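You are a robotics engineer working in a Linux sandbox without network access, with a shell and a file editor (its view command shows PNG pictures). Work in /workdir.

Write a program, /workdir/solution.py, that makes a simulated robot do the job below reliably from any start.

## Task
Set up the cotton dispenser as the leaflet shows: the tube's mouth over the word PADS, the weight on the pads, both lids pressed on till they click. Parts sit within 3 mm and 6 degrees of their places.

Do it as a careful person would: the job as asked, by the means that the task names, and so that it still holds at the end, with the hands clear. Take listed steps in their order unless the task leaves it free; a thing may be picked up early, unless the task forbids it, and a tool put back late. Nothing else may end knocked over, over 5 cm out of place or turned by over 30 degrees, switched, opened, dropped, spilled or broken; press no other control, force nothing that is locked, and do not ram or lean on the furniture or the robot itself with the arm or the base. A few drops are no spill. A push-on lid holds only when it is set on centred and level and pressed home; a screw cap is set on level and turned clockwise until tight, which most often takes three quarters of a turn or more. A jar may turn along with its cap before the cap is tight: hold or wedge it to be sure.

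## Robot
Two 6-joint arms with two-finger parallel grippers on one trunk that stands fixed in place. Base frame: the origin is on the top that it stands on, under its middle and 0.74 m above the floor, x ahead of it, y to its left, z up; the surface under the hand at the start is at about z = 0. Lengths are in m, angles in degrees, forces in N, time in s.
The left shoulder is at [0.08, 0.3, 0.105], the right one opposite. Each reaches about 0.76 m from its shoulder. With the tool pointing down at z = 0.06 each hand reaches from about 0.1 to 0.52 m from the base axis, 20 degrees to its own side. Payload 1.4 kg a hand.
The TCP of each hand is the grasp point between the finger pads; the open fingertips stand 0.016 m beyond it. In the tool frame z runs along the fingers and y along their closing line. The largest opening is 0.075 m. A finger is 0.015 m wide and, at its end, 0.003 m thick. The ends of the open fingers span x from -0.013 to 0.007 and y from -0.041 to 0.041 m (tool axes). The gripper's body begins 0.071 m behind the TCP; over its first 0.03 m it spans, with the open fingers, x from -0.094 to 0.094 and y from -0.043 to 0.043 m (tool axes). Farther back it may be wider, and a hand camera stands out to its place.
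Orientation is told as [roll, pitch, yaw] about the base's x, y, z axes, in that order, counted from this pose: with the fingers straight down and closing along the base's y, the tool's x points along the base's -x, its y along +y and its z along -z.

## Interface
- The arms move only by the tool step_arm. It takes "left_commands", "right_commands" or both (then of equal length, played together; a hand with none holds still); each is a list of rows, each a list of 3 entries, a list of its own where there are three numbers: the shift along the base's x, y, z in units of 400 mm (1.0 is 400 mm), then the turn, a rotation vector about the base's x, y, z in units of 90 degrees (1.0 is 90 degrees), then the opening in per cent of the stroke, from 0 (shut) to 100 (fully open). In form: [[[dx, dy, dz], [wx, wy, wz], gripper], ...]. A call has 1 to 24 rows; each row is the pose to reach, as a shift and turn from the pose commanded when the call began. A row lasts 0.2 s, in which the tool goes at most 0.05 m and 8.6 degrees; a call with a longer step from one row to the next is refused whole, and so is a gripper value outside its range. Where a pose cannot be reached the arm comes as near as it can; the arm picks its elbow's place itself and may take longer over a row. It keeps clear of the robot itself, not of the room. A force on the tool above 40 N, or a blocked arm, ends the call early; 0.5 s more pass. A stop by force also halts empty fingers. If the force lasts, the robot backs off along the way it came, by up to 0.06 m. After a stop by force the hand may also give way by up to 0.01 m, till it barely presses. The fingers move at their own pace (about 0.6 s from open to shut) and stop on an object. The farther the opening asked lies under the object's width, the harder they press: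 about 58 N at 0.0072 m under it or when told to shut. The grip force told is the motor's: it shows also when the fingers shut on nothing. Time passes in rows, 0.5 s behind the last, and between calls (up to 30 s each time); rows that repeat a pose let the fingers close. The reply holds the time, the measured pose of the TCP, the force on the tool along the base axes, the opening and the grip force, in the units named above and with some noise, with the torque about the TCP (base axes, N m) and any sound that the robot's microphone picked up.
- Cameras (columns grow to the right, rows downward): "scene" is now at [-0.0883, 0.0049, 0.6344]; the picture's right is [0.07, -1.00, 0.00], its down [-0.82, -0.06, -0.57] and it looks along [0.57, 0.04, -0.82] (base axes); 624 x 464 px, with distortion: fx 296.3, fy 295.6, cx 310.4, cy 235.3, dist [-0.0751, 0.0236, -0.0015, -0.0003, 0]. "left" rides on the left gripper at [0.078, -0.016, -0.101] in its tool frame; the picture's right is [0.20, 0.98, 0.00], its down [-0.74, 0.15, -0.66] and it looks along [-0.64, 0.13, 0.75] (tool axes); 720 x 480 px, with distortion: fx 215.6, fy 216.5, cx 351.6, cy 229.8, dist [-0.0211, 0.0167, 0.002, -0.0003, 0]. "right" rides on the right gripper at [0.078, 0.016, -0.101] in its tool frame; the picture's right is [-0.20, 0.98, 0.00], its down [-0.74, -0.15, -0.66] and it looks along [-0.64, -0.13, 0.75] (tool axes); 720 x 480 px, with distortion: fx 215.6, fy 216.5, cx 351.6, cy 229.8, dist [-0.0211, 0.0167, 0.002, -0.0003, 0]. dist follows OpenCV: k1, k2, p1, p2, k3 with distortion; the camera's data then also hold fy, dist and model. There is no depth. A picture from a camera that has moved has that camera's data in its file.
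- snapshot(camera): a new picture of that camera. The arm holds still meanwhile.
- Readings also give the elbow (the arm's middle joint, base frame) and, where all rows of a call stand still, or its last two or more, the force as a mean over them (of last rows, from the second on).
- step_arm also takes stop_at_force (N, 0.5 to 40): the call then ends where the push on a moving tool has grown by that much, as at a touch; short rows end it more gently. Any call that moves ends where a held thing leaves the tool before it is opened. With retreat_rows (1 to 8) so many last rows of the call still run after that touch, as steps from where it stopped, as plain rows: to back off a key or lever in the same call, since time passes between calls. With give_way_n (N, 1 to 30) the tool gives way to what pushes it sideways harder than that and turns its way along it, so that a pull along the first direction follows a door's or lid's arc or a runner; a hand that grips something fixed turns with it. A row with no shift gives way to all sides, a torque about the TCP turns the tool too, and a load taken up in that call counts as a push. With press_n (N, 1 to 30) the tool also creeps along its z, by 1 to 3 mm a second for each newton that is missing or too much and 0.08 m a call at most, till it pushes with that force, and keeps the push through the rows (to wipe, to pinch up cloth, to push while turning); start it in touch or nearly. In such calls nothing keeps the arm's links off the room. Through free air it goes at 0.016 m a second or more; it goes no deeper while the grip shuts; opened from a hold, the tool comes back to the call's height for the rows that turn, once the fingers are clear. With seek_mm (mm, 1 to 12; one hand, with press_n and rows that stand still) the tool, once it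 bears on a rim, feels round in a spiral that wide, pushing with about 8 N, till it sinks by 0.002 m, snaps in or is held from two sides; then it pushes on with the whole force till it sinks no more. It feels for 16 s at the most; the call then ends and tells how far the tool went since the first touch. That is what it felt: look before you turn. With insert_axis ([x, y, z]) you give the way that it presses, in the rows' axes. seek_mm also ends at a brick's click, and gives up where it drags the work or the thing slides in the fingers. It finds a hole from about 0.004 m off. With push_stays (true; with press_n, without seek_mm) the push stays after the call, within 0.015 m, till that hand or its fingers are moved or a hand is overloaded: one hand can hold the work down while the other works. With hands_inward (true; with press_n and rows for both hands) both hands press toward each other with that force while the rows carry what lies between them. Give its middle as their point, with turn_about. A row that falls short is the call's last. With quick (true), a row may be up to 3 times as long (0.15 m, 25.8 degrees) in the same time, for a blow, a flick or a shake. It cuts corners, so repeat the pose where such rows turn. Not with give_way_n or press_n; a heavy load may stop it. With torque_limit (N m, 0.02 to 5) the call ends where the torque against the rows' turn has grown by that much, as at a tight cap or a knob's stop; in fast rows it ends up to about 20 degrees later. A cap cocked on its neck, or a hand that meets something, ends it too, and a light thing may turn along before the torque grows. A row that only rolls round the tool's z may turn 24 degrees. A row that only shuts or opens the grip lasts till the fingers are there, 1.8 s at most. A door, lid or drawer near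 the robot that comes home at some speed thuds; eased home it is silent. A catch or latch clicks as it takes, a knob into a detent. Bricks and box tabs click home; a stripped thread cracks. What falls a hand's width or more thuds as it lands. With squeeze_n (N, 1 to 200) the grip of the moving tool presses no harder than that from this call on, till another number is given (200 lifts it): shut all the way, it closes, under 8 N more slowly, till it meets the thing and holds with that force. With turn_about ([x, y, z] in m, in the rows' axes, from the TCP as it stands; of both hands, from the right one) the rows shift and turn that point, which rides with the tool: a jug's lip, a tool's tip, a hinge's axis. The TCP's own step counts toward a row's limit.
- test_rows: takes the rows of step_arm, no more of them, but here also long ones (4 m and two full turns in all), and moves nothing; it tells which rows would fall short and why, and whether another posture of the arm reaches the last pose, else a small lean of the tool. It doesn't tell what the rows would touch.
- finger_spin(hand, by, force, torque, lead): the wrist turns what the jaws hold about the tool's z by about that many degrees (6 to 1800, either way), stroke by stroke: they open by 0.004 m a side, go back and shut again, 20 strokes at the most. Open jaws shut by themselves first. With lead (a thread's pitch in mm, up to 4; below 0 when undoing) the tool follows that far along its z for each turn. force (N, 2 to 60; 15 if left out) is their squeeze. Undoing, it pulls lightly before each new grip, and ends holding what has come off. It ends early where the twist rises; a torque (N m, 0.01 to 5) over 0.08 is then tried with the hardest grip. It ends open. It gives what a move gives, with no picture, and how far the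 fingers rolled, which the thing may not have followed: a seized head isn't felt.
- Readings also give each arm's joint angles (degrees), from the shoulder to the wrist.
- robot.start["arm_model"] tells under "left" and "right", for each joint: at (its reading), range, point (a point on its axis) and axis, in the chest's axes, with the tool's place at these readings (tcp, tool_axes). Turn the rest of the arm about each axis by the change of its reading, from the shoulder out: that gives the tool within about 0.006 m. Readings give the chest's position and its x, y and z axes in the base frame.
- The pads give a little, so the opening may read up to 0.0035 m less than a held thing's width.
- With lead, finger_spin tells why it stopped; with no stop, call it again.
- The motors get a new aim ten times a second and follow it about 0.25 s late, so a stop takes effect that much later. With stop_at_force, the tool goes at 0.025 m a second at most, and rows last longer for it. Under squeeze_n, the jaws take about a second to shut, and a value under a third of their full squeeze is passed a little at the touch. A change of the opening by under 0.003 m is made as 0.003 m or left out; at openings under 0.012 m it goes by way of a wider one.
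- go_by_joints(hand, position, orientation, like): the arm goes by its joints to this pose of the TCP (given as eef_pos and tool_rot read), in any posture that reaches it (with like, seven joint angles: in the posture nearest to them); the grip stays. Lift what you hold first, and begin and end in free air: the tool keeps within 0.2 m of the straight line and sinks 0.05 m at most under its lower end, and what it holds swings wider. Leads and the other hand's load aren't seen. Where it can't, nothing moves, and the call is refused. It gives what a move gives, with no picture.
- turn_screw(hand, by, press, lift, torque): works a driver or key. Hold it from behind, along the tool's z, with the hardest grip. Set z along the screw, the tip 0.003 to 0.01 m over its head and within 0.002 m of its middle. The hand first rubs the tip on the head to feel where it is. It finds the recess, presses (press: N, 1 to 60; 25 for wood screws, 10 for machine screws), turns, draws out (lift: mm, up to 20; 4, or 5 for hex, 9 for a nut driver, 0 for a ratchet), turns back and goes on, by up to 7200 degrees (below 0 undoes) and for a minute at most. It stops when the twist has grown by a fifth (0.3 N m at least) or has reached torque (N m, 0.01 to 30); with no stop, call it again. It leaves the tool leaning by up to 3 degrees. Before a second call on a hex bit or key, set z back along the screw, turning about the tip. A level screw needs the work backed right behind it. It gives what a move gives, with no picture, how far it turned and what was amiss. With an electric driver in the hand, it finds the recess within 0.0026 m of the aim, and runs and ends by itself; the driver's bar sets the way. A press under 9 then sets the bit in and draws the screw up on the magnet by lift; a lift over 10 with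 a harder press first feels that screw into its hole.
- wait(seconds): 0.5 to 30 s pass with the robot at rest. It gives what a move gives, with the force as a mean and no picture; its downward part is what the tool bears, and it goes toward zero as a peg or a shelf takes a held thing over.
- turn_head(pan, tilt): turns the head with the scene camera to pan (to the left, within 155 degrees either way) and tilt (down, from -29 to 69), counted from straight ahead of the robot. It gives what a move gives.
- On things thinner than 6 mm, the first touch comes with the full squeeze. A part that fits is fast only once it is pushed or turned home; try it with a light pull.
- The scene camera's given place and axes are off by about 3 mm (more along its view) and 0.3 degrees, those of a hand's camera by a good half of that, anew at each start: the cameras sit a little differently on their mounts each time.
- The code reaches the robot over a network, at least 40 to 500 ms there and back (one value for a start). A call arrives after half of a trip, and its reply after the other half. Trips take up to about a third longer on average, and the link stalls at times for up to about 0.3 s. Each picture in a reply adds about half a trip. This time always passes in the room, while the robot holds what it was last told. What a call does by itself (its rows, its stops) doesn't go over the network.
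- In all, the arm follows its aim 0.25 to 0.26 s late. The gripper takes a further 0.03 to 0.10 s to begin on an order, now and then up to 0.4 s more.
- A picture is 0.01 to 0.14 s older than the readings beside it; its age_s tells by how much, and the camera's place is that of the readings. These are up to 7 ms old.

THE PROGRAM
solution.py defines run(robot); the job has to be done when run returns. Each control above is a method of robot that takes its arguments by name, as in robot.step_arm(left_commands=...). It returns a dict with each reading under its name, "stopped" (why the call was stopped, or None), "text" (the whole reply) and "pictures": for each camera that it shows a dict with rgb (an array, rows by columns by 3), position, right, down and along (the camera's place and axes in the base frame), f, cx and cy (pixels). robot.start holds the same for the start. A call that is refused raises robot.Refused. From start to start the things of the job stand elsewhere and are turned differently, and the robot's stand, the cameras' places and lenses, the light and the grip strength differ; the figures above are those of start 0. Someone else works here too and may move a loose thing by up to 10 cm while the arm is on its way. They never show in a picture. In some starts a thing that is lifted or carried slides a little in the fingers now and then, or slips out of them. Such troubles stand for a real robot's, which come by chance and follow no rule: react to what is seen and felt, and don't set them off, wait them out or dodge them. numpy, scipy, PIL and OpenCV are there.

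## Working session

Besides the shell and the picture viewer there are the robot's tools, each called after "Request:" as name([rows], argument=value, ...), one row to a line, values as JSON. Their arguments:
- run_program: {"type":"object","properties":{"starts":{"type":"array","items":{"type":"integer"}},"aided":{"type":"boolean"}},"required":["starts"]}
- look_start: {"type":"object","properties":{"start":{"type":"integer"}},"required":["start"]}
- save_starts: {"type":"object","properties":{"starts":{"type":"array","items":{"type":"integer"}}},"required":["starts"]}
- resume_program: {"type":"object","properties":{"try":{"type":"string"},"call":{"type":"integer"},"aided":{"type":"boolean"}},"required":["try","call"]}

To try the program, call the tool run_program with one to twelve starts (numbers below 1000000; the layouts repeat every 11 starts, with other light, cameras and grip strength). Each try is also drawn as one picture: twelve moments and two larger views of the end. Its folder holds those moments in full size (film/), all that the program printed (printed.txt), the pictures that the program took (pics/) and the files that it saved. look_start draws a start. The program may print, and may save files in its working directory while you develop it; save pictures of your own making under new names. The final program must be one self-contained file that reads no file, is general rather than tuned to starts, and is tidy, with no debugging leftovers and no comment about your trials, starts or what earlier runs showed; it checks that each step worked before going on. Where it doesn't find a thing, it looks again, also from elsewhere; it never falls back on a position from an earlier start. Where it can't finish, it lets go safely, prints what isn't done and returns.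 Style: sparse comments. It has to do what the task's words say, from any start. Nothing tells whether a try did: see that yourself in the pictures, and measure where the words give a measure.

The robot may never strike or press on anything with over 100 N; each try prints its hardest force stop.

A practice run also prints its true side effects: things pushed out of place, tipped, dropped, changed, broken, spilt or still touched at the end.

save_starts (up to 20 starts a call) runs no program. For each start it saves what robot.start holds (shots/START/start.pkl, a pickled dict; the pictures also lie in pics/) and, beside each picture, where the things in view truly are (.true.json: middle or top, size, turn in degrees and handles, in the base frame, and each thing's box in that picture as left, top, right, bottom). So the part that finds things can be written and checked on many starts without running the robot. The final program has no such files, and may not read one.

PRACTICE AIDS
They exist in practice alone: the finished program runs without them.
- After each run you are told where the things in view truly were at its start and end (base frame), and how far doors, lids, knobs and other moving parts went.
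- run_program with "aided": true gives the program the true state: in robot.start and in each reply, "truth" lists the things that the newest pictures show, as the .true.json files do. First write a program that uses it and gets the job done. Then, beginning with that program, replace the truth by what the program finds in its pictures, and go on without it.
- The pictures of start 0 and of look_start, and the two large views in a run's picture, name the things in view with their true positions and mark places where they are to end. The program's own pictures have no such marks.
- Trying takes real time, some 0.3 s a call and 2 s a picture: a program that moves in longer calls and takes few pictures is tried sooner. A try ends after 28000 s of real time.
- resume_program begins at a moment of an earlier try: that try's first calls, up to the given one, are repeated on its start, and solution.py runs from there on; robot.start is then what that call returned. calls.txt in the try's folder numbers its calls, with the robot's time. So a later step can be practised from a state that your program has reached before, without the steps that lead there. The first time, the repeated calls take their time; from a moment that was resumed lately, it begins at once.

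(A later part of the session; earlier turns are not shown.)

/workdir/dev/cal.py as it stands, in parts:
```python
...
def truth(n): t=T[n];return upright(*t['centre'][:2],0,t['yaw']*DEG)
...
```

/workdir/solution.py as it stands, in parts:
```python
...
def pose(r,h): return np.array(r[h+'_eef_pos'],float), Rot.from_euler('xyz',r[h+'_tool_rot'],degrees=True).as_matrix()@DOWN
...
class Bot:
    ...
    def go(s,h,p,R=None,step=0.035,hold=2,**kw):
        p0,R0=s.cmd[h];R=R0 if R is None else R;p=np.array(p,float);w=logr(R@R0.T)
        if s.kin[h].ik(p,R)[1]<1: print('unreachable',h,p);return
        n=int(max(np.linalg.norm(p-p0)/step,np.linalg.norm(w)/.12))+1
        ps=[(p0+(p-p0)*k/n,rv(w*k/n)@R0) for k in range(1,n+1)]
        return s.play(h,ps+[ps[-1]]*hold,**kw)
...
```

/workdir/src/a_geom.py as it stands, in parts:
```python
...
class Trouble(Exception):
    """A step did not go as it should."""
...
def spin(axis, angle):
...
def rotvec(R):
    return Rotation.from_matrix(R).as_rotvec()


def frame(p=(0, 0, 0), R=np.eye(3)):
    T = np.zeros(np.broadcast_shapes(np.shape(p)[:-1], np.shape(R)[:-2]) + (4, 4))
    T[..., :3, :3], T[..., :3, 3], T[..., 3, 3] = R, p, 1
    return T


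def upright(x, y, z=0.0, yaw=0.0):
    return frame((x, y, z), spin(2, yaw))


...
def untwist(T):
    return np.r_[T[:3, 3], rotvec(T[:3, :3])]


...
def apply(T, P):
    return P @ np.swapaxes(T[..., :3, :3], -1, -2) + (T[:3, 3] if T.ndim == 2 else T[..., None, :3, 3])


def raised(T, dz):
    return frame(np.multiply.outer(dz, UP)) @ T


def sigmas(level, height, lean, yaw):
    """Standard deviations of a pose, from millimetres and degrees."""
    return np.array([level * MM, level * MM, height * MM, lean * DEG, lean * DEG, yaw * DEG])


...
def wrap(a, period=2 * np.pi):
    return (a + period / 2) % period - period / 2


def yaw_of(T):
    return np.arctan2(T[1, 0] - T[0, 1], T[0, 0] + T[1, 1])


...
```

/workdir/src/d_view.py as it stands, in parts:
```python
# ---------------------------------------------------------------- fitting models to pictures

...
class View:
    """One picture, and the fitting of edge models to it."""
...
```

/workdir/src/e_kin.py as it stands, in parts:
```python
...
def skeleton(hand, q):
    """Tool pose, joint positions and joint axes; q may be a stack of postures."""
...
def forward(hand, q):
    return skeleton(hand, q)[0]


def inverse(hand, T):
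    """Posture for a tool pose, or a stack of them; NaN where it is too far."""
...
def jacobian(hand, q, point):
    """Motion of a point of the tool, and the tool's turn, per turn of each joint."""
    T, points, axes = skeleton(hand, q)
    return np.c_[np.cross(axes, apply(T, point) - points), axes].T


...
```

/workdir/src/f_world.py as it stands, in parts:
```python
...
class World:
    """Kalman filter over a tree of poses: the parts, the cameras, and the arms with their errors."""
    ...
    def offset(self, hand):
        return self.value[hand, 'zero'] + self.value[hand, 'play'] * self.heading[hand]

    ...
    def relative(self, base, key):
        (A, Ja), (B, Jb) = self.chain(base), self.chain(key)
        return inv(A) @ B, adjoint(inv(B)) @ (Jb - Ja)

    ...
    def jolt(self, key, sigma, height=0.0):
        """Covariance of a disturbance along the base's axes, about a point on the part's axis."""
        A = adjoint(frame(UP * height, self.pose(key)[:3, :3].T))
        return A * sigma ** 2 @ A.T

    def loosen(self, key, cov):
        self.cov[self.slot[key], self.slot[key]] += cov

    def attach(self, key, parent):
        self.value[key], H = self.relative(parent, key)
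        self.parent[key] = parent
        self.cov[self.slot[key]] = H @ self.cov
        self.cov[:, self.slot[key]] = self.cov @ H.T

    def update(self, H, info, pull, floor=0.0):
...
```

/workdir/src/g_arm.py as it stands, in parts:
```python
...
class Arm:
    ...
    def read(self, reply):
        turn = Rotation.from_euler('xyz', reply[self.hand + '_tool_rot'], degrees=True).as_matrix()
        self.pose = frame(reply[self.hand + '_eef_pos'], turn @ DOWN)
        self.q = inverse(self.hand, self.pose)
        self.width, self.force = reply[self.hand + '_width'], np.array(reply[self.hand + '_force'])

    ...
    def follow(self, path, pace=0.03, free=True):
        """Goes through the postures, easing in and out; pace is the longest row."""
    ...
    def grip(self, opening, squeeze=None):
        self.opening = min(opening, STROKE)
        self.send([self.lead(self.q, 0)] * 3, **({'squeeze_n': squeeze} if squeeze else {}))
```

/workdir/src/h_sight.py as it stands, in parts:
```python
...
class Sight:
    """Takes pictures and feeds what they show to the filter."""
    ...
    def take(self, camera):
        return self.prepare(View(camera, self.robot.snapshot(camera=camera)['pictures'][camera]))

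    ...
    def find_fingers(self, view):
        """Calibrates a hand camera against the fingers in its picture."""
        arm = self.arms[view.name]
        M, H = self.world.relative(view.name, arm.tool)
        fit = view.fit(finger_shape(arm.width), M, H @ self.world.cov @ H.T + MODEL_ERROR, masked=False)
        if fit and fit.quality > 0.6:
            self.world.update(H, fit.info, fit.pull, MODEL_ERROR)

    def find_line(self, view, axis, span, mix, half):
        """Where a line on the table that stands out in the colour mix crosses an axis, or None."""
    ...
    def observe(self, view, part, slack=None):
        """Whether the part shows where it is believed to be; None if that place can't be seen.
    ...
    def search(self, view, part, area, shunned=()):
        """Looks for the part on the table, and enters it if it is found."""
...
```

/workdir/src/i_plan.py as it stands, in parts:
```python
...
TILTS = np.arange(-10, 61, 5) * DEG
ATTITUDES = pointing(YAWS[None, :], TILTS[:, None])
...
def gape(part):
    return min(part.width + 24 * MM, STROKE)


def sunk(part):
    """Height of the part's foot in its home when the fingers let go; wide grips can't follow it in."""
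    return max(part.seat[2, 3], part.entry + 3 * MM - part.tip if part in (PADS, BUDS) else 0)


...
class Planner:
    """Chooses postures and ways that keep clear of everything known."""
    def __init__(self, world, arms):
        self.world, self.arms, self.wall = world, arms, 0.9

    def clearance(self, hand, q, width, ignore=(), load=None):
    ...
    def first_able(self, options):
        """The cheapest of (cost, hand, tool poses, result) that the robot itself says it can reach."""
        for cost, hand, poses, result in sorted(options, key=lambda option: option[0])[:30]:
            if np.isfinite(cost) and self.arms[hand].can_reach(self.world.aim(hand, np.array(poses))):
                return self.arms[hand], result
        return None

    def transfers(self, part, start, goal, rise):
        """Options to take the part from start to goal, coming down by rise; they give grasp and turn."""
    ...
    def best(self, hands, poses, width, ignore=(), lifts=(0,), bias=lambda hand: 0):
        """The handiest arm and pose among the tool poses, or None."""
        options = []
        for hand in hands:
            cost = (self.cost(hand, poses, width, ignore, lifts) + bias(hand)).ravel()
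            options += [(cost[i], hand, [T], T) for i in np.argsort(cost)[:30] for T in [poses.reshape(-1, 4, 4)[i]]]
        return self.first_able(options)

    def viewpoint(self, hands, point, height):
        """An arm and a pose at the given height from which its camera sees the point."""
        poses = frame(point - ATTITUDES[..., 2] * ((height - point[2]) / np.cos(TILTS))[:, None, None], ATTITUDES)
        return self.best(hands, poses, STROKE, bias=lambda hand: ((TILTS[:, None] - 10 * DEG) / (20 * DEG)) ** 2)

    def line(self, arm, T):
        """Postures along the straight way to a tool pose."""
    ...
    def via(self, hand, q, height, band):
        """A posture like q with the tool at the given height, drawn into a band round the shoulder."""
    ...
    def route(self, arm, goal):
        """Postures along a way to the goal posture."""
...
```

View /workdir/v/lay.png

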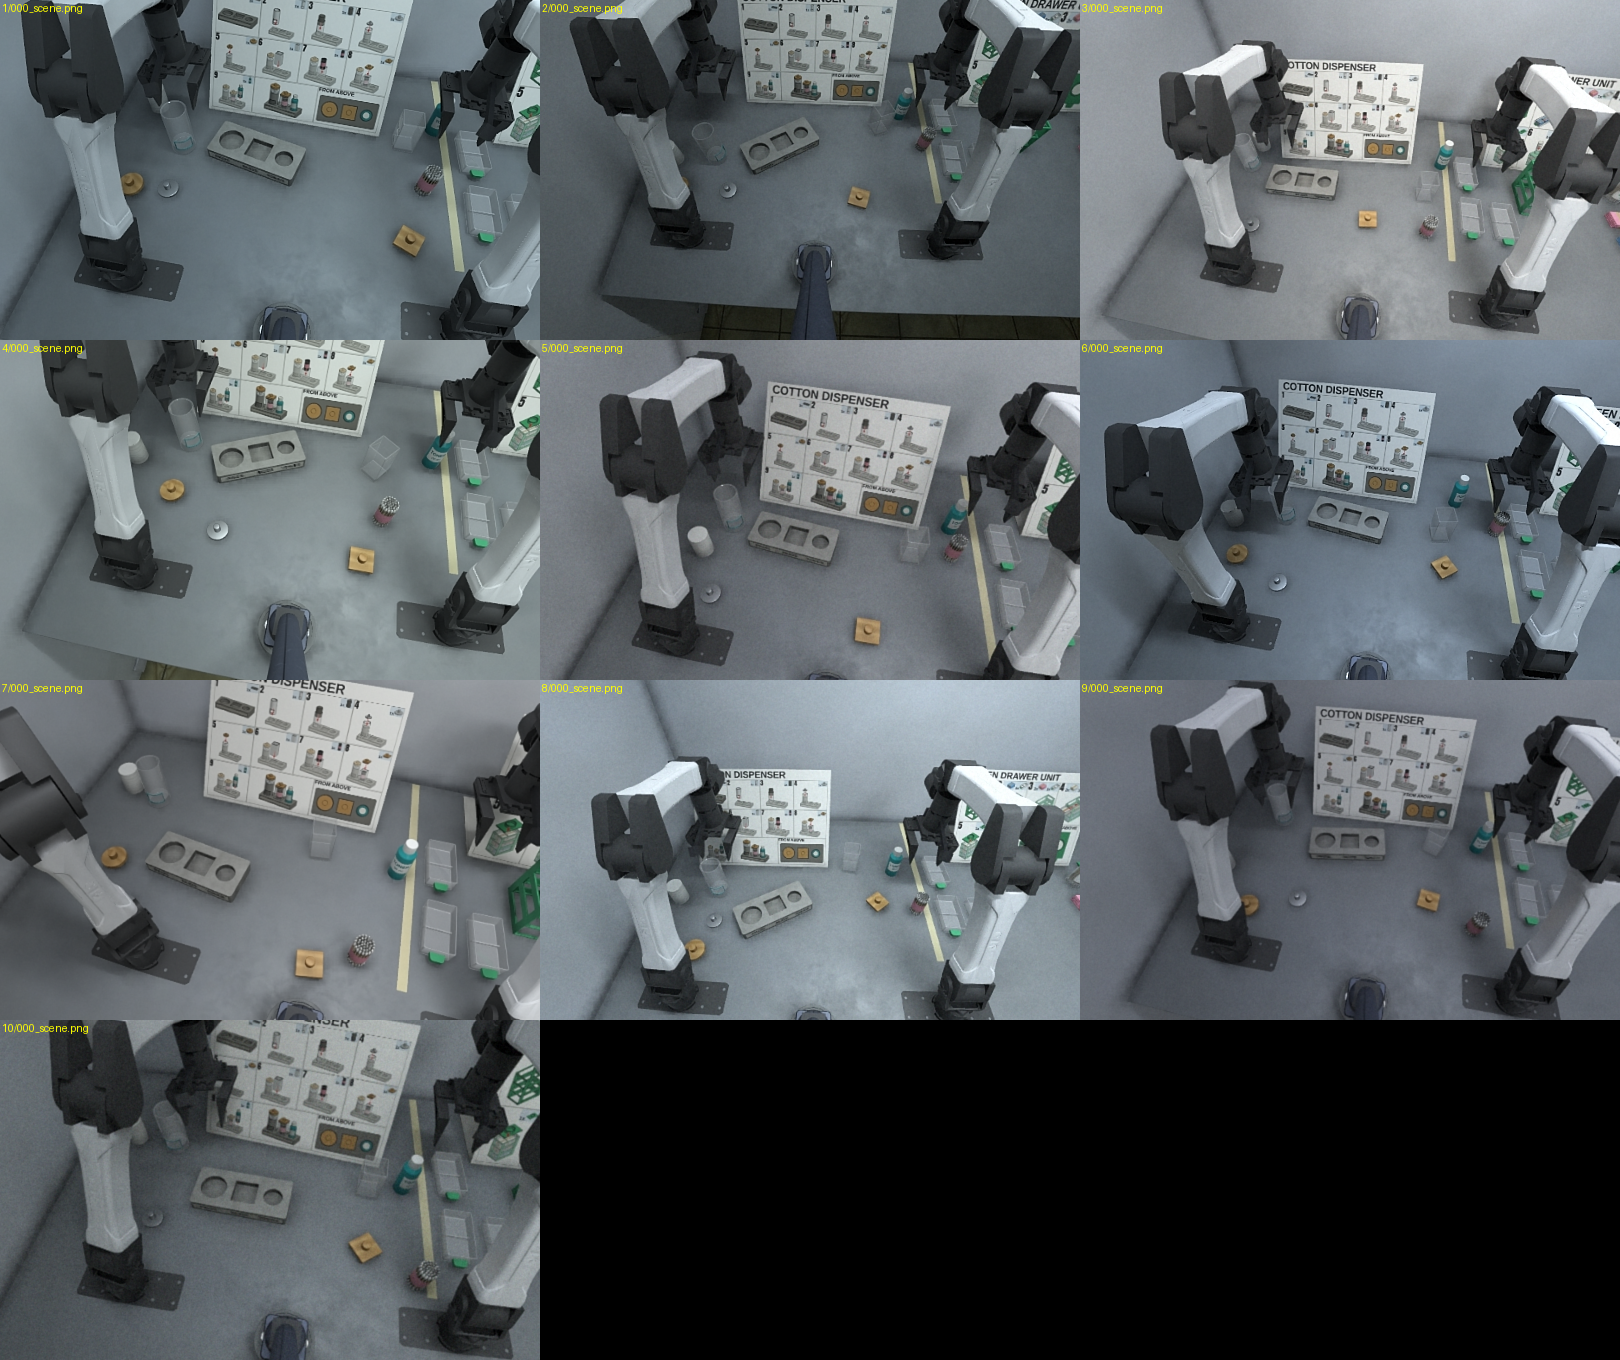

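```bash
cd /workdir && cat > src/j_job.py <<'EOF'
# ---------------------------------------------------------------- the job

PARKED = np.array([0, -40, 15, -60, 0, 0]) * DEG
SCATTER = np.array([0.09, 0, 0.3, 0.1, 0.08, 0.08]) * DEG
NUDGED = sigmas(4, 0.1, 0.05, 4)
SLIPPED = sigmas(2.5, 2.5, 3, 2)
SEARCH_ORDER = (BLOCK, TONER, BUDS, ROUND_LID, SQUARE_LID, PADS, TUBE, JAR, WEIGHT)


class Job:
    def __init__(self, robot):
        self.robot, self.world = robot, World()
        self.arms = {hand: Arm(robot, hand, self.world) for hand in SIDES}
        self.sight = Sight(robot, self.world, self.arms)
        self.planner = Planner(self.world, self.arms)
        self.shunned = {part: [] for part in SEARCH_ORDER}
        self.done = []

    # moving

    def travel(self, arm, T, pace=0.035):
        for other in self.arms.values():
            if other is not arm:
                self.park(other)
        arm.follow(self.planner.route(arm, self.world.aim(arm.hand, T)), pace)

    def park(self, arm):
        if np.abs(arm.q - PARKED).max() > 5 * DEG:
            arm.follow(self.planner.route(arm, PARKED), 0.04)

    def slide(self, arm, T, pace=0.012, free=True):
        arm.follow(self.planner.line(arm, T), pace, free)

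    def rise(self, arm, height):
        self.slide(arm, raised(self.world.pose(arm.tool), height))

    def miss(self, arm, key, goal):
        """How far the tool or the held part is from the goal, and how each joint would move it."""
        T = self.world.pose(key)
        J = jacobian(arm.hand, arm.q + self.world.offset(arm.hand), (inv(self.world.pose(arm.tool)) @ T)[:3, 3])
        return np.r_[(goal - T)[:3, 3], rotvec(goal[:3, :3] @ T[:3, :3].T)], J

    def trim(self, arm, key, goal, tolerance):
        """Sets the other joints so that the shoulder alone leads to the goal. True if they were set."""
        for stroke in range(7):
            error, J = self.miss(arm, key, goal)
            weigh = (np.eye(6) - np.outer(J[:, 1] / J[2, 1], np.eye(6)[2])) / tolerance[:, None]
            error, J = weigh @ error, weigh @ J
            if np.linalg.norm(error) < (1.3 if stroke == 0 else 0.8 + 0.1 * stroke):
                break
            options = []
            for joints in (list(c) for n in range(1, 6) for c in combinations((0, 2, 3, 4, 5), n)):
                turn = np.zeros(6)
                A = J[:, joints]
                turn[joints] = np.linalg.solve(A.T @ A + np.eye(len(joints)) / (4 * DEG) ** 2, A.T @ error)
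                left = np.r_[error - J @ turn, (A * SCATTER[joints]).ravel(), turn / (4 * DEG)]
                options.append((left @ left, turn))
            turn = min(options, key=lambda option: option[0])[1]
            arm.stroke(arm.q + turn, (turn != 0) * np.where(arm.heading, arm.heading, 1))
        return stroke == 0

    def lower(self, arm, key, goal, slack):
        """Turns the shoulder till the goal's height is near or something bears; gives the rest."""
        for _ in range(3):
            error, J = self.miss(arm, key, goal)
            if -error[2] > slack:
                arm.bow(error[2] / J[2, 1])
        return -self.miss(arm, key, goal)[0][2]

    # looking

    def look(self, arm, part):
        """Updates the block, the part and its home from the hand's camera; whether the part showed."""
        world, view = self.world, self.sight.take(arm.hand)
        self.view = view
        self.sight.observe(view, BLOCK, world.jolt(BLOCK, NUDGED))
        held = world.parent[part] == arm.tool
        if world.parent[part] is not None and part.home is not BLOCK:
            self.sight.observe(view, part.home)
        if part is not BLOCK:
            return self.sight.observe(view, part, world.jolt(part, SLIPPED if held else NUDGED, part.tip * held))

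    def survey(self, view):
        for part in SEARCH_ORDER:
            if part not in self.world.value:
                self.sight.search(view, part, self.planner.table(), self.shunned[part])
        return all(part in self.world.value for part in SEARCH_ORDER)

    def begin(self):
        world, sight, pictures = self.world, self.sight, self.robot.start['pictures']
        for hand, arm in self.arms.items():
            sight.find_fingers(View(hand, pictures[hand]))
            height = arm.pose[2, 3]
            arm.follow([self.planner.via(hand, arm.q, height + dz, (0, 1)) for dz in (0.02, 0.04, 0.06, 0.08)] + [PARKED])
        view = sight.take('scene')
        self.planner.wall = sight.find_line(view, 1, (0.39, 0.9), -MIXES[BRIGHT], 10) or self.planner.wall
        self.planner.tape = sight.find_line(view, 1, (-0.6, 0), MIXES[BAMBOO], 6) or self.planner.tape
        for leaflet in LEAFLETS:
            sight.search(view, leaflet, [[0.42, -0.75], [0.7, 0.45]])
        self.survey(view)
        for hand in self.arms:
            arm, T = self.planner.viewpoint([hand], world.pose(BLOCK)[:3, 3], 0.17)
            self.travel(arm, T)
            self.look(arm, BLOCK)
            self.survey(self.view)

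    # handling

    def pick(self, part):
        world = self.world
        if part not in world.value:
            raise Trouble(f'the {part.name} is not to be seen')
        goal = raised(world.pose(part.home) @ part.seat, sunk(part) - part.seat[2, 3])
        plan = self.planner.first_able(self.planner.transfers(part, world.pose(part), goal, part.entry - sunk(part) + 0.015))
        if not plan:
            raise Trouble(f'no arm can bring the {part.name} to its place')
        arm, (grasp, turn) = plan
        clear = part.height - part.tip + 0.025
        arm.opening = gape(part)
        self.travel(arm, raised(world.pose(part) @ grasp, clear))
        if not self.look(arm, part):
            raise Trouble(f'the {part.name} is not where it was')
        self.slide(arm, raised(world.pose(part) @ grasp, 6 * MM))
        if self.look(arm, part) is False:
            raise Trouble(f'the {part.name} is not where it was')
        self.trim(arm, arm.tool, world.pose(part) @ grasp, sigmas(0.9, 1, 2.5, 2.5))
        self.lower(arm, arm.tool, raised(world.pose(part) @ grasp, 0.5 * MM), 1.5 * MM)
        arm.grip(0, part.squeeze)
        if not -4.5 * MM < arm.width - part.width < 2.5 * MM:
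            raise Trouble(f'the fingers did not close on the {part.name}')
        world.attach(part, arm.tool)
        world.loosen(part, world.jolt(part, sigmas(1, 0.3, 0.7, 2), part.tip))
        self.rise(arm, clear)
        return arm, turn

    def place(self, arm, part, turn):
        world = self.world

        def goal(height):
            return world.pose(part.home) @ upright(*part.seat[:2, 3], height, turn)

        def tool(height):
            return goal(height) @ inv(world.value[part])

        self.travel(arm, tool(part.entry + 0.015), 0.025)
        tolerance = sigmas(0.35, 1, 1.2, 0.8 if part.period == 90 * DEG else 1.5 if part.period else 8)
        for attempt in range(5):
            self.look(arm, part)
            self.slide(arm, tool(part.entry + 5 * MM))
            for _ in range(4):
                self.look(arm, part)
                if self.trim(arm, part, goal(part.entry), tolerance):
                    break
            if self.lower(arm, part, goal(part.entry - 4 * MM), 2 * MM) < 2.5 * MM:
                break
            self.rise(arm, 0.012)
        else:
            raise Trouble(f'the {part.name} does not go into the {part.home.name}')
        if part not in LIDS:
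            self.slide(arm, tool(sunk(part)), 0.005, free=False)
        self.lower(arm, part, goal(sunk(part)), 1.5 * MM)
        self.look(arm, part)
        arm.grip(part.width + 8 * MM)
        world.attach(part, part.home)
        world.put(part, part.seat @ upright(0, 0, 0, yaw_of(world.value[part])), sigmas(0.6, 1.5, 0.4, 2), part.home)
        self.rise(arm, max(part.height - part.tip, part.entry - sunk(part) - part.tip) + 0.02)
        self.look(arm, part)

    def press(self, lid):
        world = self.world
        knob = apply(world.pose(lid), UP * 27.4 * MM)
        low = np.where(TILTS > 0, -5.5, 5)[:, None, None] * MM * ATTITUDES[..., 0] + ATTITUDES @ TIP
        poses = frame(knob - low, ATTITUDES)

        def lever(hand):
            _, joints, axes = skeleton(hand, np.nan_to_num(inverse(hand, poses)))
            return (np.cross(axes, knob - joints)[..., 3:, 2] ** 2).sum(-1) / 0.01 ** 2

        arm, T = self.planner.best(self.arms, poses, 0, [lid, lid.home], (0, 0.02), lever)
        arm.opening = 0
        self.travel(arm, raised(T, 0.02))
        self.look(arm, lid)
        T = frame(apply(world.pose(lid), UP * 27.4 * MM) - knob) @ T
        self.slide(arm, raised(T, 5 * MM))
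        self.trim(arm, arm.tool, T, sigmas(0.9, 1, 2.5, 5))
        self.lower(arm, arm.tool, T, 1 * MM)
        arm.heard = ''
        for push in (8, 13, 18, 23, 28):
            arm.bow(0.3 * DEG, push)
            if 'click' in arm.heard:
                break
        self.rise(arm, 0.025)
        self.look(arm, lid)

    def install(self, part):
        arm, turn = self.pick(part)
        self.place(arm, part, turn)
        if part in LIDS:
            self.press(part)
        self.done.append(part)

    def work(self):
        if BLOCK not in self.world.value:
            self.begin()
        for part in STEPS[len(self.done):]:
            self.install(part)
        for arm in self.arms.values():
            self.park(arm)


def run(robot):
    job = Job(robot)
    try:
        job.work()
    except Trouble as trouble:
        print('Not done:', trouble)
EOF
python - <<'EOF'
import re
p='/workdir/src/i_plan.py';s=open(p).read()
s=s.replace("""        self.world, self.arms, self.wall = world, arms, 0.9
""","""        self.world, self.arms, self.wall, self.tape = world, arms, 0.7, -0.55

    def table(self):
        return np.array([[0.06, self.tape - 0.03], [0.62, self.wall]])
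""")
s=s.replace("""    return max(part.seat[2, 3], part.entry + 3 * MM - part.tip if part in (PADS, BUDS) else 0)""",
"""    return max(part.seat[2, 3], part.entry - part.tip + (-17 if part is WEIGHT else 3) * MM)""")
open(p,'w').write(s)
EOF
cat > dev/layer.py <<'EOF'


# ================================================================ dev layer
import pickle, time, io, traceback
np.set_printoptions(precision=2, suppress=True, linewidth=190)
ALLP = LEAFLETS + [BLOCK] + list(STEPS)
TN = {'dispenser block': BLOCK, 'pad tube': TUBE, 'cotton pad stack': PADS, 'steel weight': WEIGHT, 'round bamboo lid': ROUND_LID, 'square bud jar': JAR, 'cotton bud sheaf': BUDS, 'square bamboo lid': SQUARE_LID, 'toner bottle': TONER}
class D: out = None; n = 0; t = 0; truth = {}; t0 = time.time(); recs = []; job = None; last = None; pic = None
def L(*a):
    if D.out: print(f'[{D.n} {D.t:.0f}]', *a, file=D.out, flush=True)
class Pk(pickle.Pickler):
    def persistent_id(s, o):
        if isinstance(o, Part): return ALLP.index(o)
        if isinstance(o, Spy): return -1
class Up(pickle.Unpickler):
    robot = None
    def persistent_load(s, i): return s.robot if i < 0 else ALLP[i]
def dumps(o):
    f = io.BytesIO(); Pk(f).dump(o); return f.getvalue()
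def loads(b, robot=None):
    u = Up(io.BytesIO(b)); u.robot = robot; return u.load()
def plain(o): return {k: v for k, v in vars(o).items() if k not in ('robot', 'world', 'arms', 'sight', 'planner', 'view', 'hands', 'scout')}
def pieces(job): return dict(job=job, world=job.world, planner=job.planner, sight=job.sight, **job.arms)
def state(job): return dumps({k: plain(o) for k, o in pieces(job).items()})
def restore(b, robot):
    job = Job.__new__(Job); job.robot = robot; job.world = World(); job.arms = {}
    for h in SIDES:
        a = job.arms[h] = Arm.__new__(Arm); a.robot, a.world = robot, job.world
    job.sight = Sight(robot, job.world, job.arms); job.planner = Planner(job.world, job.arms)
    S = loads(b, robot)
    for k, o in pieces(job).items(): vars(o).update(S[k])
    return job
class Spy:
    def __init__(s, r): s.r = r; s.start = r.start; s.Refused = r.Refused; s.note(r.start)
    def note(s, rep):
        D.t = rep.get('time_s', D.t)
        tr = rep.get('truth') or []
        for t in (tr['things'] if isinstance(tr, dict) and 'things' in tr else tr):
            if isinstance(t, dict) and t.get('name') in TN: D.truth[TN[t['name']]] = dict(t, n=D.n)
    def __getattr__(s, name):
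        def call(**kw):
            D.n += 1
            rep = getattr(s.r, name)(**kw); s.note(rep)
            if name == 'snapshot':
                D.pic = D.n
                p = dict(rep['pictures'][kw['camera']]); p['rgb'] = cv2.imencode('.png', np.asarray(p['rgb'], np.uint8))[1]
                D.recs.append(dict(n=D.n, kind='pic', cam=kw['camera'], pic=p, state=state(D.job), truth=dumps(D.truth)))
            elif name != 'test_rows':
                D.last = rep
                D.recs.append(dict(n=D.n, kind=name, kw=kw, rep={k: v for k, v in rep.items() if k not in ('pictures', 'truth')}))
                odd = [l for l in rep['text'].split('\n') if not l.startswith(('time_s', 'left_', 'right_', 'chest', 'head'))]
                if rep['stopped'] or any(w in rep['text'] for w in ('sound', 'click', 'thud', 'heard')): L('!!', name, rep['stopped'], odd)
            elif 'fall short' in rep['text']: L('  short:', rep['text'][:170].replace('\n', ' '))
            return rep
        return call
def hook(cls, name):
    def deco(f):
        if hasattr(cls, name):
            orig = getattr(cls, name)
            setattr(cls, name, lambda s, *a, **k: f(lambda: orig(s, *a, **k), s, *a, **k))
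    return deco
def mmdeg(v): return np.r_[v[:3] / MM, v[3:] / DEG]
def vs_truth(w, part):
    t = D.truth.get(part)
    if not t or part not in w.value: return ''
    T = w.pose(part); c = apply(T, UP * part.height / 2)
    return 'err%s %s %.1f' % ('' if t['n'] == D.pic else '(old)', ((c - t['centre']) / MM).round(1), wrap(yaw_of(T) - t.get('yaw', 0) * DEG, part.period or 1e-6) / DEG)
FITS = []
@hook(View, 'fit')
def _(go, s, *a, **k):
    f = go(); FITS.append(f); return f
@hook(Sight, 'observe')
def _(go, s, view, part, *a, **k):
    FITS.clear(); M = s.world.relative(view.name, part)[0]; R = s.world.pose(part)[:3, :3]
    r = go(); d = untwist(inv(M) @ s.world.relative(view.name, part)[0])
    L('    obs', view.name, part.name, r, ' '.join('q%.2f s%.0f n%d' % (f.quality, f.strain, f.count) if f else '-' for f in FITS), 'd', mmdeg(np.r_[R @ d[:3], R @ d[3:]]).round(1), vs_truth(s.world, part))
    D.recs.append(dict(n=D.pic, kind='obs', part=ALLP.index(part), res=r, before=M, after=s.world.relative(view.name, part)[0], fits=[f and tuple(f) for f in FITS]))
    return r
@hook(Sight, 'search')
def _(go, s, view, part, *a, **k):
    t = time.time(); r = go(); L('  search', view.name, part.name, r, '%.1fs' % (time.time() - t), vs_truth(s.world, part)); return r
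@hook(Sight, 'candidates')
def _(go, s, *a, **k):
    r = go(); L('    cands', [(round(float(c[0]), 2), *(c[1][:2, 3] * 1000).round().astype(int).tolist()) for c in r[:4]]); return r
@hook(Sight, 'find_fingers')
def _(go, s, view):
    FITS.clear(); go(); L('fingers', view.name, [f and round(f.quality, 2) for f in FITS], mmdeg(untwist(s.world.value[view.name])))
@hook(Arm, 'follow')
def _(go, s, path, *a, **k):
    go(); L('   follow', s.hand, 'to', (s.q / DEG).round(), 'miss', (s.q - path[-1]) / DEG, 'mm', ((s.pose - forward(s.hand, np.array(path[-1])))[:3, 3] / MM).round(1), 'F', s.force)
@hook(Arm, 'stroke')
def _(go, s, goal, way):
    q = s.q; go(); L('   stroke', way.astype(int), 'by', (goal - q) / DEG, 'miss', (s.q - goal) / DEG)
@hook(Arm, 'bow')
def _(go, s, angle, push=0):
    q = s.q; go(); L('   bow %.2f push %.0f' % (angle / DEG, push), 'moved', (s.q - q) / DEG, 'F', s.force)
@hook(Arm, 'grip')
def _(go, s, *a, **k):
    go(); L('   grip', a, 'width %.1f' % (s.width / MM), D.last[s.hand + '_grip_force'])
@hook(Job, 'trim')
def _(go, s, arm, key, goal, *a, **k):
    def e():
        e, J = s.miss(arm, key, goal); r = e - J[:, 1] * e[2] / J[2, 1]; r[2] = e[2]; return mmdeg(r)
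    e0 = e(); r = go(); L('  trim', e0, '->', e()); return r
@hook(Job, 'lower')
def _(go, s, arm, key, goal, *a, **k):
    r = go(); L('  lower rest', mmdeg(-s.miss(arm, key, goal)[0])); return r
for nm in ('pick', 'place', 'press', 'install', 'recover', 'find', 'set_down'):
    @hook(Job, nm)
    def _(go, s, *a, nm=nm, **k):
        part = next((x for x in a if isinstance(x, Part)), None)
        L('==', nm, part and part.name, 'real %.0fs' % (time.time() - D.t0))
        if nm == 'install':
            open(f'ck_{D.n}.pkl', 'wb').write(state(s))
            if STEPS.index(part) >= UNTIL: raise KeyboardInterrupt
        try: r = go()
        except Trouble as t: L('TROUBLE', nm, t); raise
        if nm in ('place', 'press') and part in D.truth and BLOCK in D.truth:
            b = D.truth[BLOCK]; t = D.truth[part]
            L('== true in block', (spin(2, -b['yaw'] * DEG) @ (np.array(t['centre']) - b['centre']) / MM).round(1), 'yaw', round(wrap((t.get('yaw', 0) - b['yaw']) * DEG, part.period or 1e-6) / DEG, 1), 'est in home', mmdeg(untwist(s.world.value[part])) if part in s.world.value else None)
        return r
_run, _init = run, Job.__init__
def run(robot):
    D.out = open('out.txt', 'w'); spy = Spy(robot)
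    def init(s, r):
        if RESUME:
            vars(s).update(vars(restore(open(RESUME, 'rb').read(), spy))); D.n = int(RESUME.split('_')[-1][:-4])
        else: _init(s, r)
        D.job = s
    Job.__init__ = init
    try: _run(spy)
    except KeyboardInterrupt: pass
    except Exception: L(traceback.format_exc()); print(traceback.format_exc()[-600:])
    finally:
        L('END real %.0fs' % (time.time() - D.t0)); pickle.dump(D.recs, open('log.pkl', 'wb'))
EOF
cat > dev/build.sh <<'EOF'
#!/bin/bash
# usage: build.sh [until] [resume checkpoint] [extra file]
cd /workdir
{ cat src/*.py; echo; echo "UNTIL, RESUME = ${1:-9}, '${2:+/workdir/$2}'"; cat dev/layer.py; [ -n "$3" ] && cat $3; } > solution.py
python -c "import solution"
EOF
chmod +x dev/build.sh; dev/build.sh 2; python - <<'EOF'
import pickle
L=pickle.load(open('/workdir/runs/006_start0/log.pkl','rb'))
for l in L[:12]:
    if l[0].startswith('snap'):
        print(l[1].keys(), str(l[1]['truth'])[:900]);break
print(L[0][1]['text'])
EOF
head -5 runs/009_start0/calls.txt | cut -c1-200
```

```text
dict_keys(['stopped', 'text', 'taken', 'truth', 'pictures']) [{'name': 'dispenser block', 'centre': [0.355, 0.114, 0.014], 'size': [0.204, 0.092, 0.028], 'yaw': -121.0, 'tilt': 0, 'foot_top_z': [0.0, 0.028]}, {'name': 'pad tube', 'centre': [0.324, 0.285, 0.059], 'size': [0.054, 0.054, 0.118], 'yaw': -24.0, 'tilt': 0, 'foot_top_z': [0.0, 0.118]}, {'name': 'cotton pad stack', 'centre': [0.234, 0.347, 0.033], 'size': [0.045, 0.045, 0.066], 'yaw': -112.0, 'tilt': 0, 'foot_top_z': [0.0, 0.066]}, {'name': 'steel weight', 'centre': [0.168, 0.183, 0.012], 'size': [0.046, 0.046, 0.023], 'yaw': -74.0, 'tilt': 0, 'foot_top_z': [0.0, 0.023]}, {'name': 'square bud jar', 'centre': [0.499, -0.148, 0.044], 'size': [0.048, 0.048, 0.088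], 'yaw': -88.0, 'tilt': 0, 'foot_top_z': [0.0, 0.088]}, {'name': 'cotton bud sheaf', 'centre': [0.426, -0.297, 0.037], 'size': [0.036, 0.036, 0.073], 'yaw': -82.0, 'tilt': 0, 'foot_top_z': [0.0, 0.073]}, {'name': 'toner bottle', 'ce
time_s: 1.9
left_eef_pos: [0.3984, 0.2918, 0.2188]
left_tool_rot: [-0.8, -23.9, 0.3]
left_force: [5.1, 1.7, 4.8]
left_mean force: [5.12, 1.68, 5.25]
left_wrist_torque: [-0.09, 0.09, -0.07]
left_width: 0.075
left_grip_force: 0.0
left_joint angles: [1.1, 5.4, 0.0, 77.8, 72.8, 89.7, 1.3]
left_elbow: [0.1048, 0.299, 0.368]
right_eef_pos: [0.3989, -0.2933, 0.1222]
right_tool_rot: [1.0, -0.1, -0.4]
right_force: [-0.3, 0.3, 0.0]
right_mean force: [0.13, -0.21, -0.13]
right_wrist_torque: [-0.01, -0.01, -0.01]
right_width: 0.075
right_grip_force: 0.0
right_joint angles: [0.5, 24.8, 0.0, 74.8, 80.2, 89.0, 0.9]
right_elbow: [0.191, -0.2989, 0.3451]
left joints allow a turn about the tool's z of: [120.0, -120.0]
chest position: [0.0001, -0.0001, 0.105]
chest axes: [[1.0, 0.0, 0.0], [0.0, 1.0, 0.0], [0.0, 0.0, 1.0]]
head pan, tilt: [3.9, 55.2]
1 1.9 s step_arm
2 4.0 s step_arm
3 6.2 s step_arm
4 10.5 s step_arm
5 12.7 s step_arm
```

Request:
run_program(starts=[0], aided=true)

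```text
start 0: the program ran to its end; ended at 156 s after 67 calls; force stops 0; side effects: cd pads is still touched; picture: runs/010_start0/film.png
truly, at the start (base frame, m): dispenser block middle [0.355, 0.114, 0.014], turned -121.0 degrees; pad tube middle [0.324, 0.285, 0.059], turned -24.0 degrees; cotton pad stack middle [0.234, 0.347, 0.033], turned -112.0 degrees; steel weight middle [0.168, 0.183, 0.012], turned -74.0 degrees; square bud jar middle [0.499, -0.148, 0.044], turned -88.0 degrees; cotton bud sheaf middle [0.426, -0.297, 0.037], turned -82.0 degrees; toner bottle middle [0.511, -0.257, 0.053], turned -64.0 degrees; round bamboo lid middle [0.158, 0.347, 0.014], turned -84.0 degrees; square bamboo lid middle [0.207, -0.197, 0.014], turned -89.0 degrees; wipe drawer middle [0.445, -0.372, 0.015], turned -89.0 degrees; wipe drawer middle [0.29, -0.37, 0.015], turned -92.0 degrees; wipe drawer middle [0.285, -0.46, 0.015], turned -88.0 degrees; dispenser leaflet middle [0.595, 0.116, 0.133], turned -93.0 degrees; green unit frame middle [0.388, -0.555, 0.059], turned -90.0 degrees; drawer unit leaflet middle [0.599, -0.645, 0.133], turned -90.0 degrees
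truly, at the end (base frame, m): dispenser block middle [0.355, 0.114, 0.014], turned -121.0 degrees; pad tube middle [0.386, 0.167, 0.073], turned -121.0 degrees; cotton pad stack middle [0.234, 0.347, 0.033], turned -112.0 degrees; steel weight middle [0.168, 0.183, 0.012], turned -74.0 degrees; square bud jar middle [0.499, -0.148, 0.044], turned -88.0 degrees; cotton bud sheaf middle [0.426, -0.297, 0.037], turned -82.0 degrees; toner bottle middle [0.511, -0.257, 0.053], turned -64.0 degrees; round bamboo lid middle [0.158, 0.347, 0.014], turned -84.0 degrees; square bamboo lid middle [0.207, -0.197, 0.014], turned -89.0 degrees; wipe drawer middle [0.29, -0.37, 0.015], turned -92.0 degrees; wipe drawer middle [0.445, -0.372, 0.015], turned -89.0 degrees; wipe drawer middle [0.285, -0.46, 0.015], turned -88.0 degrees; green unit frame middle [0.388, -0.555, 0.059], turned -90.0 degrees; dispenser leaflet middle [0.595, 0.116, 0.133], turned -93.0 degrees
Not done: the fingers did not close on the pad stack
```

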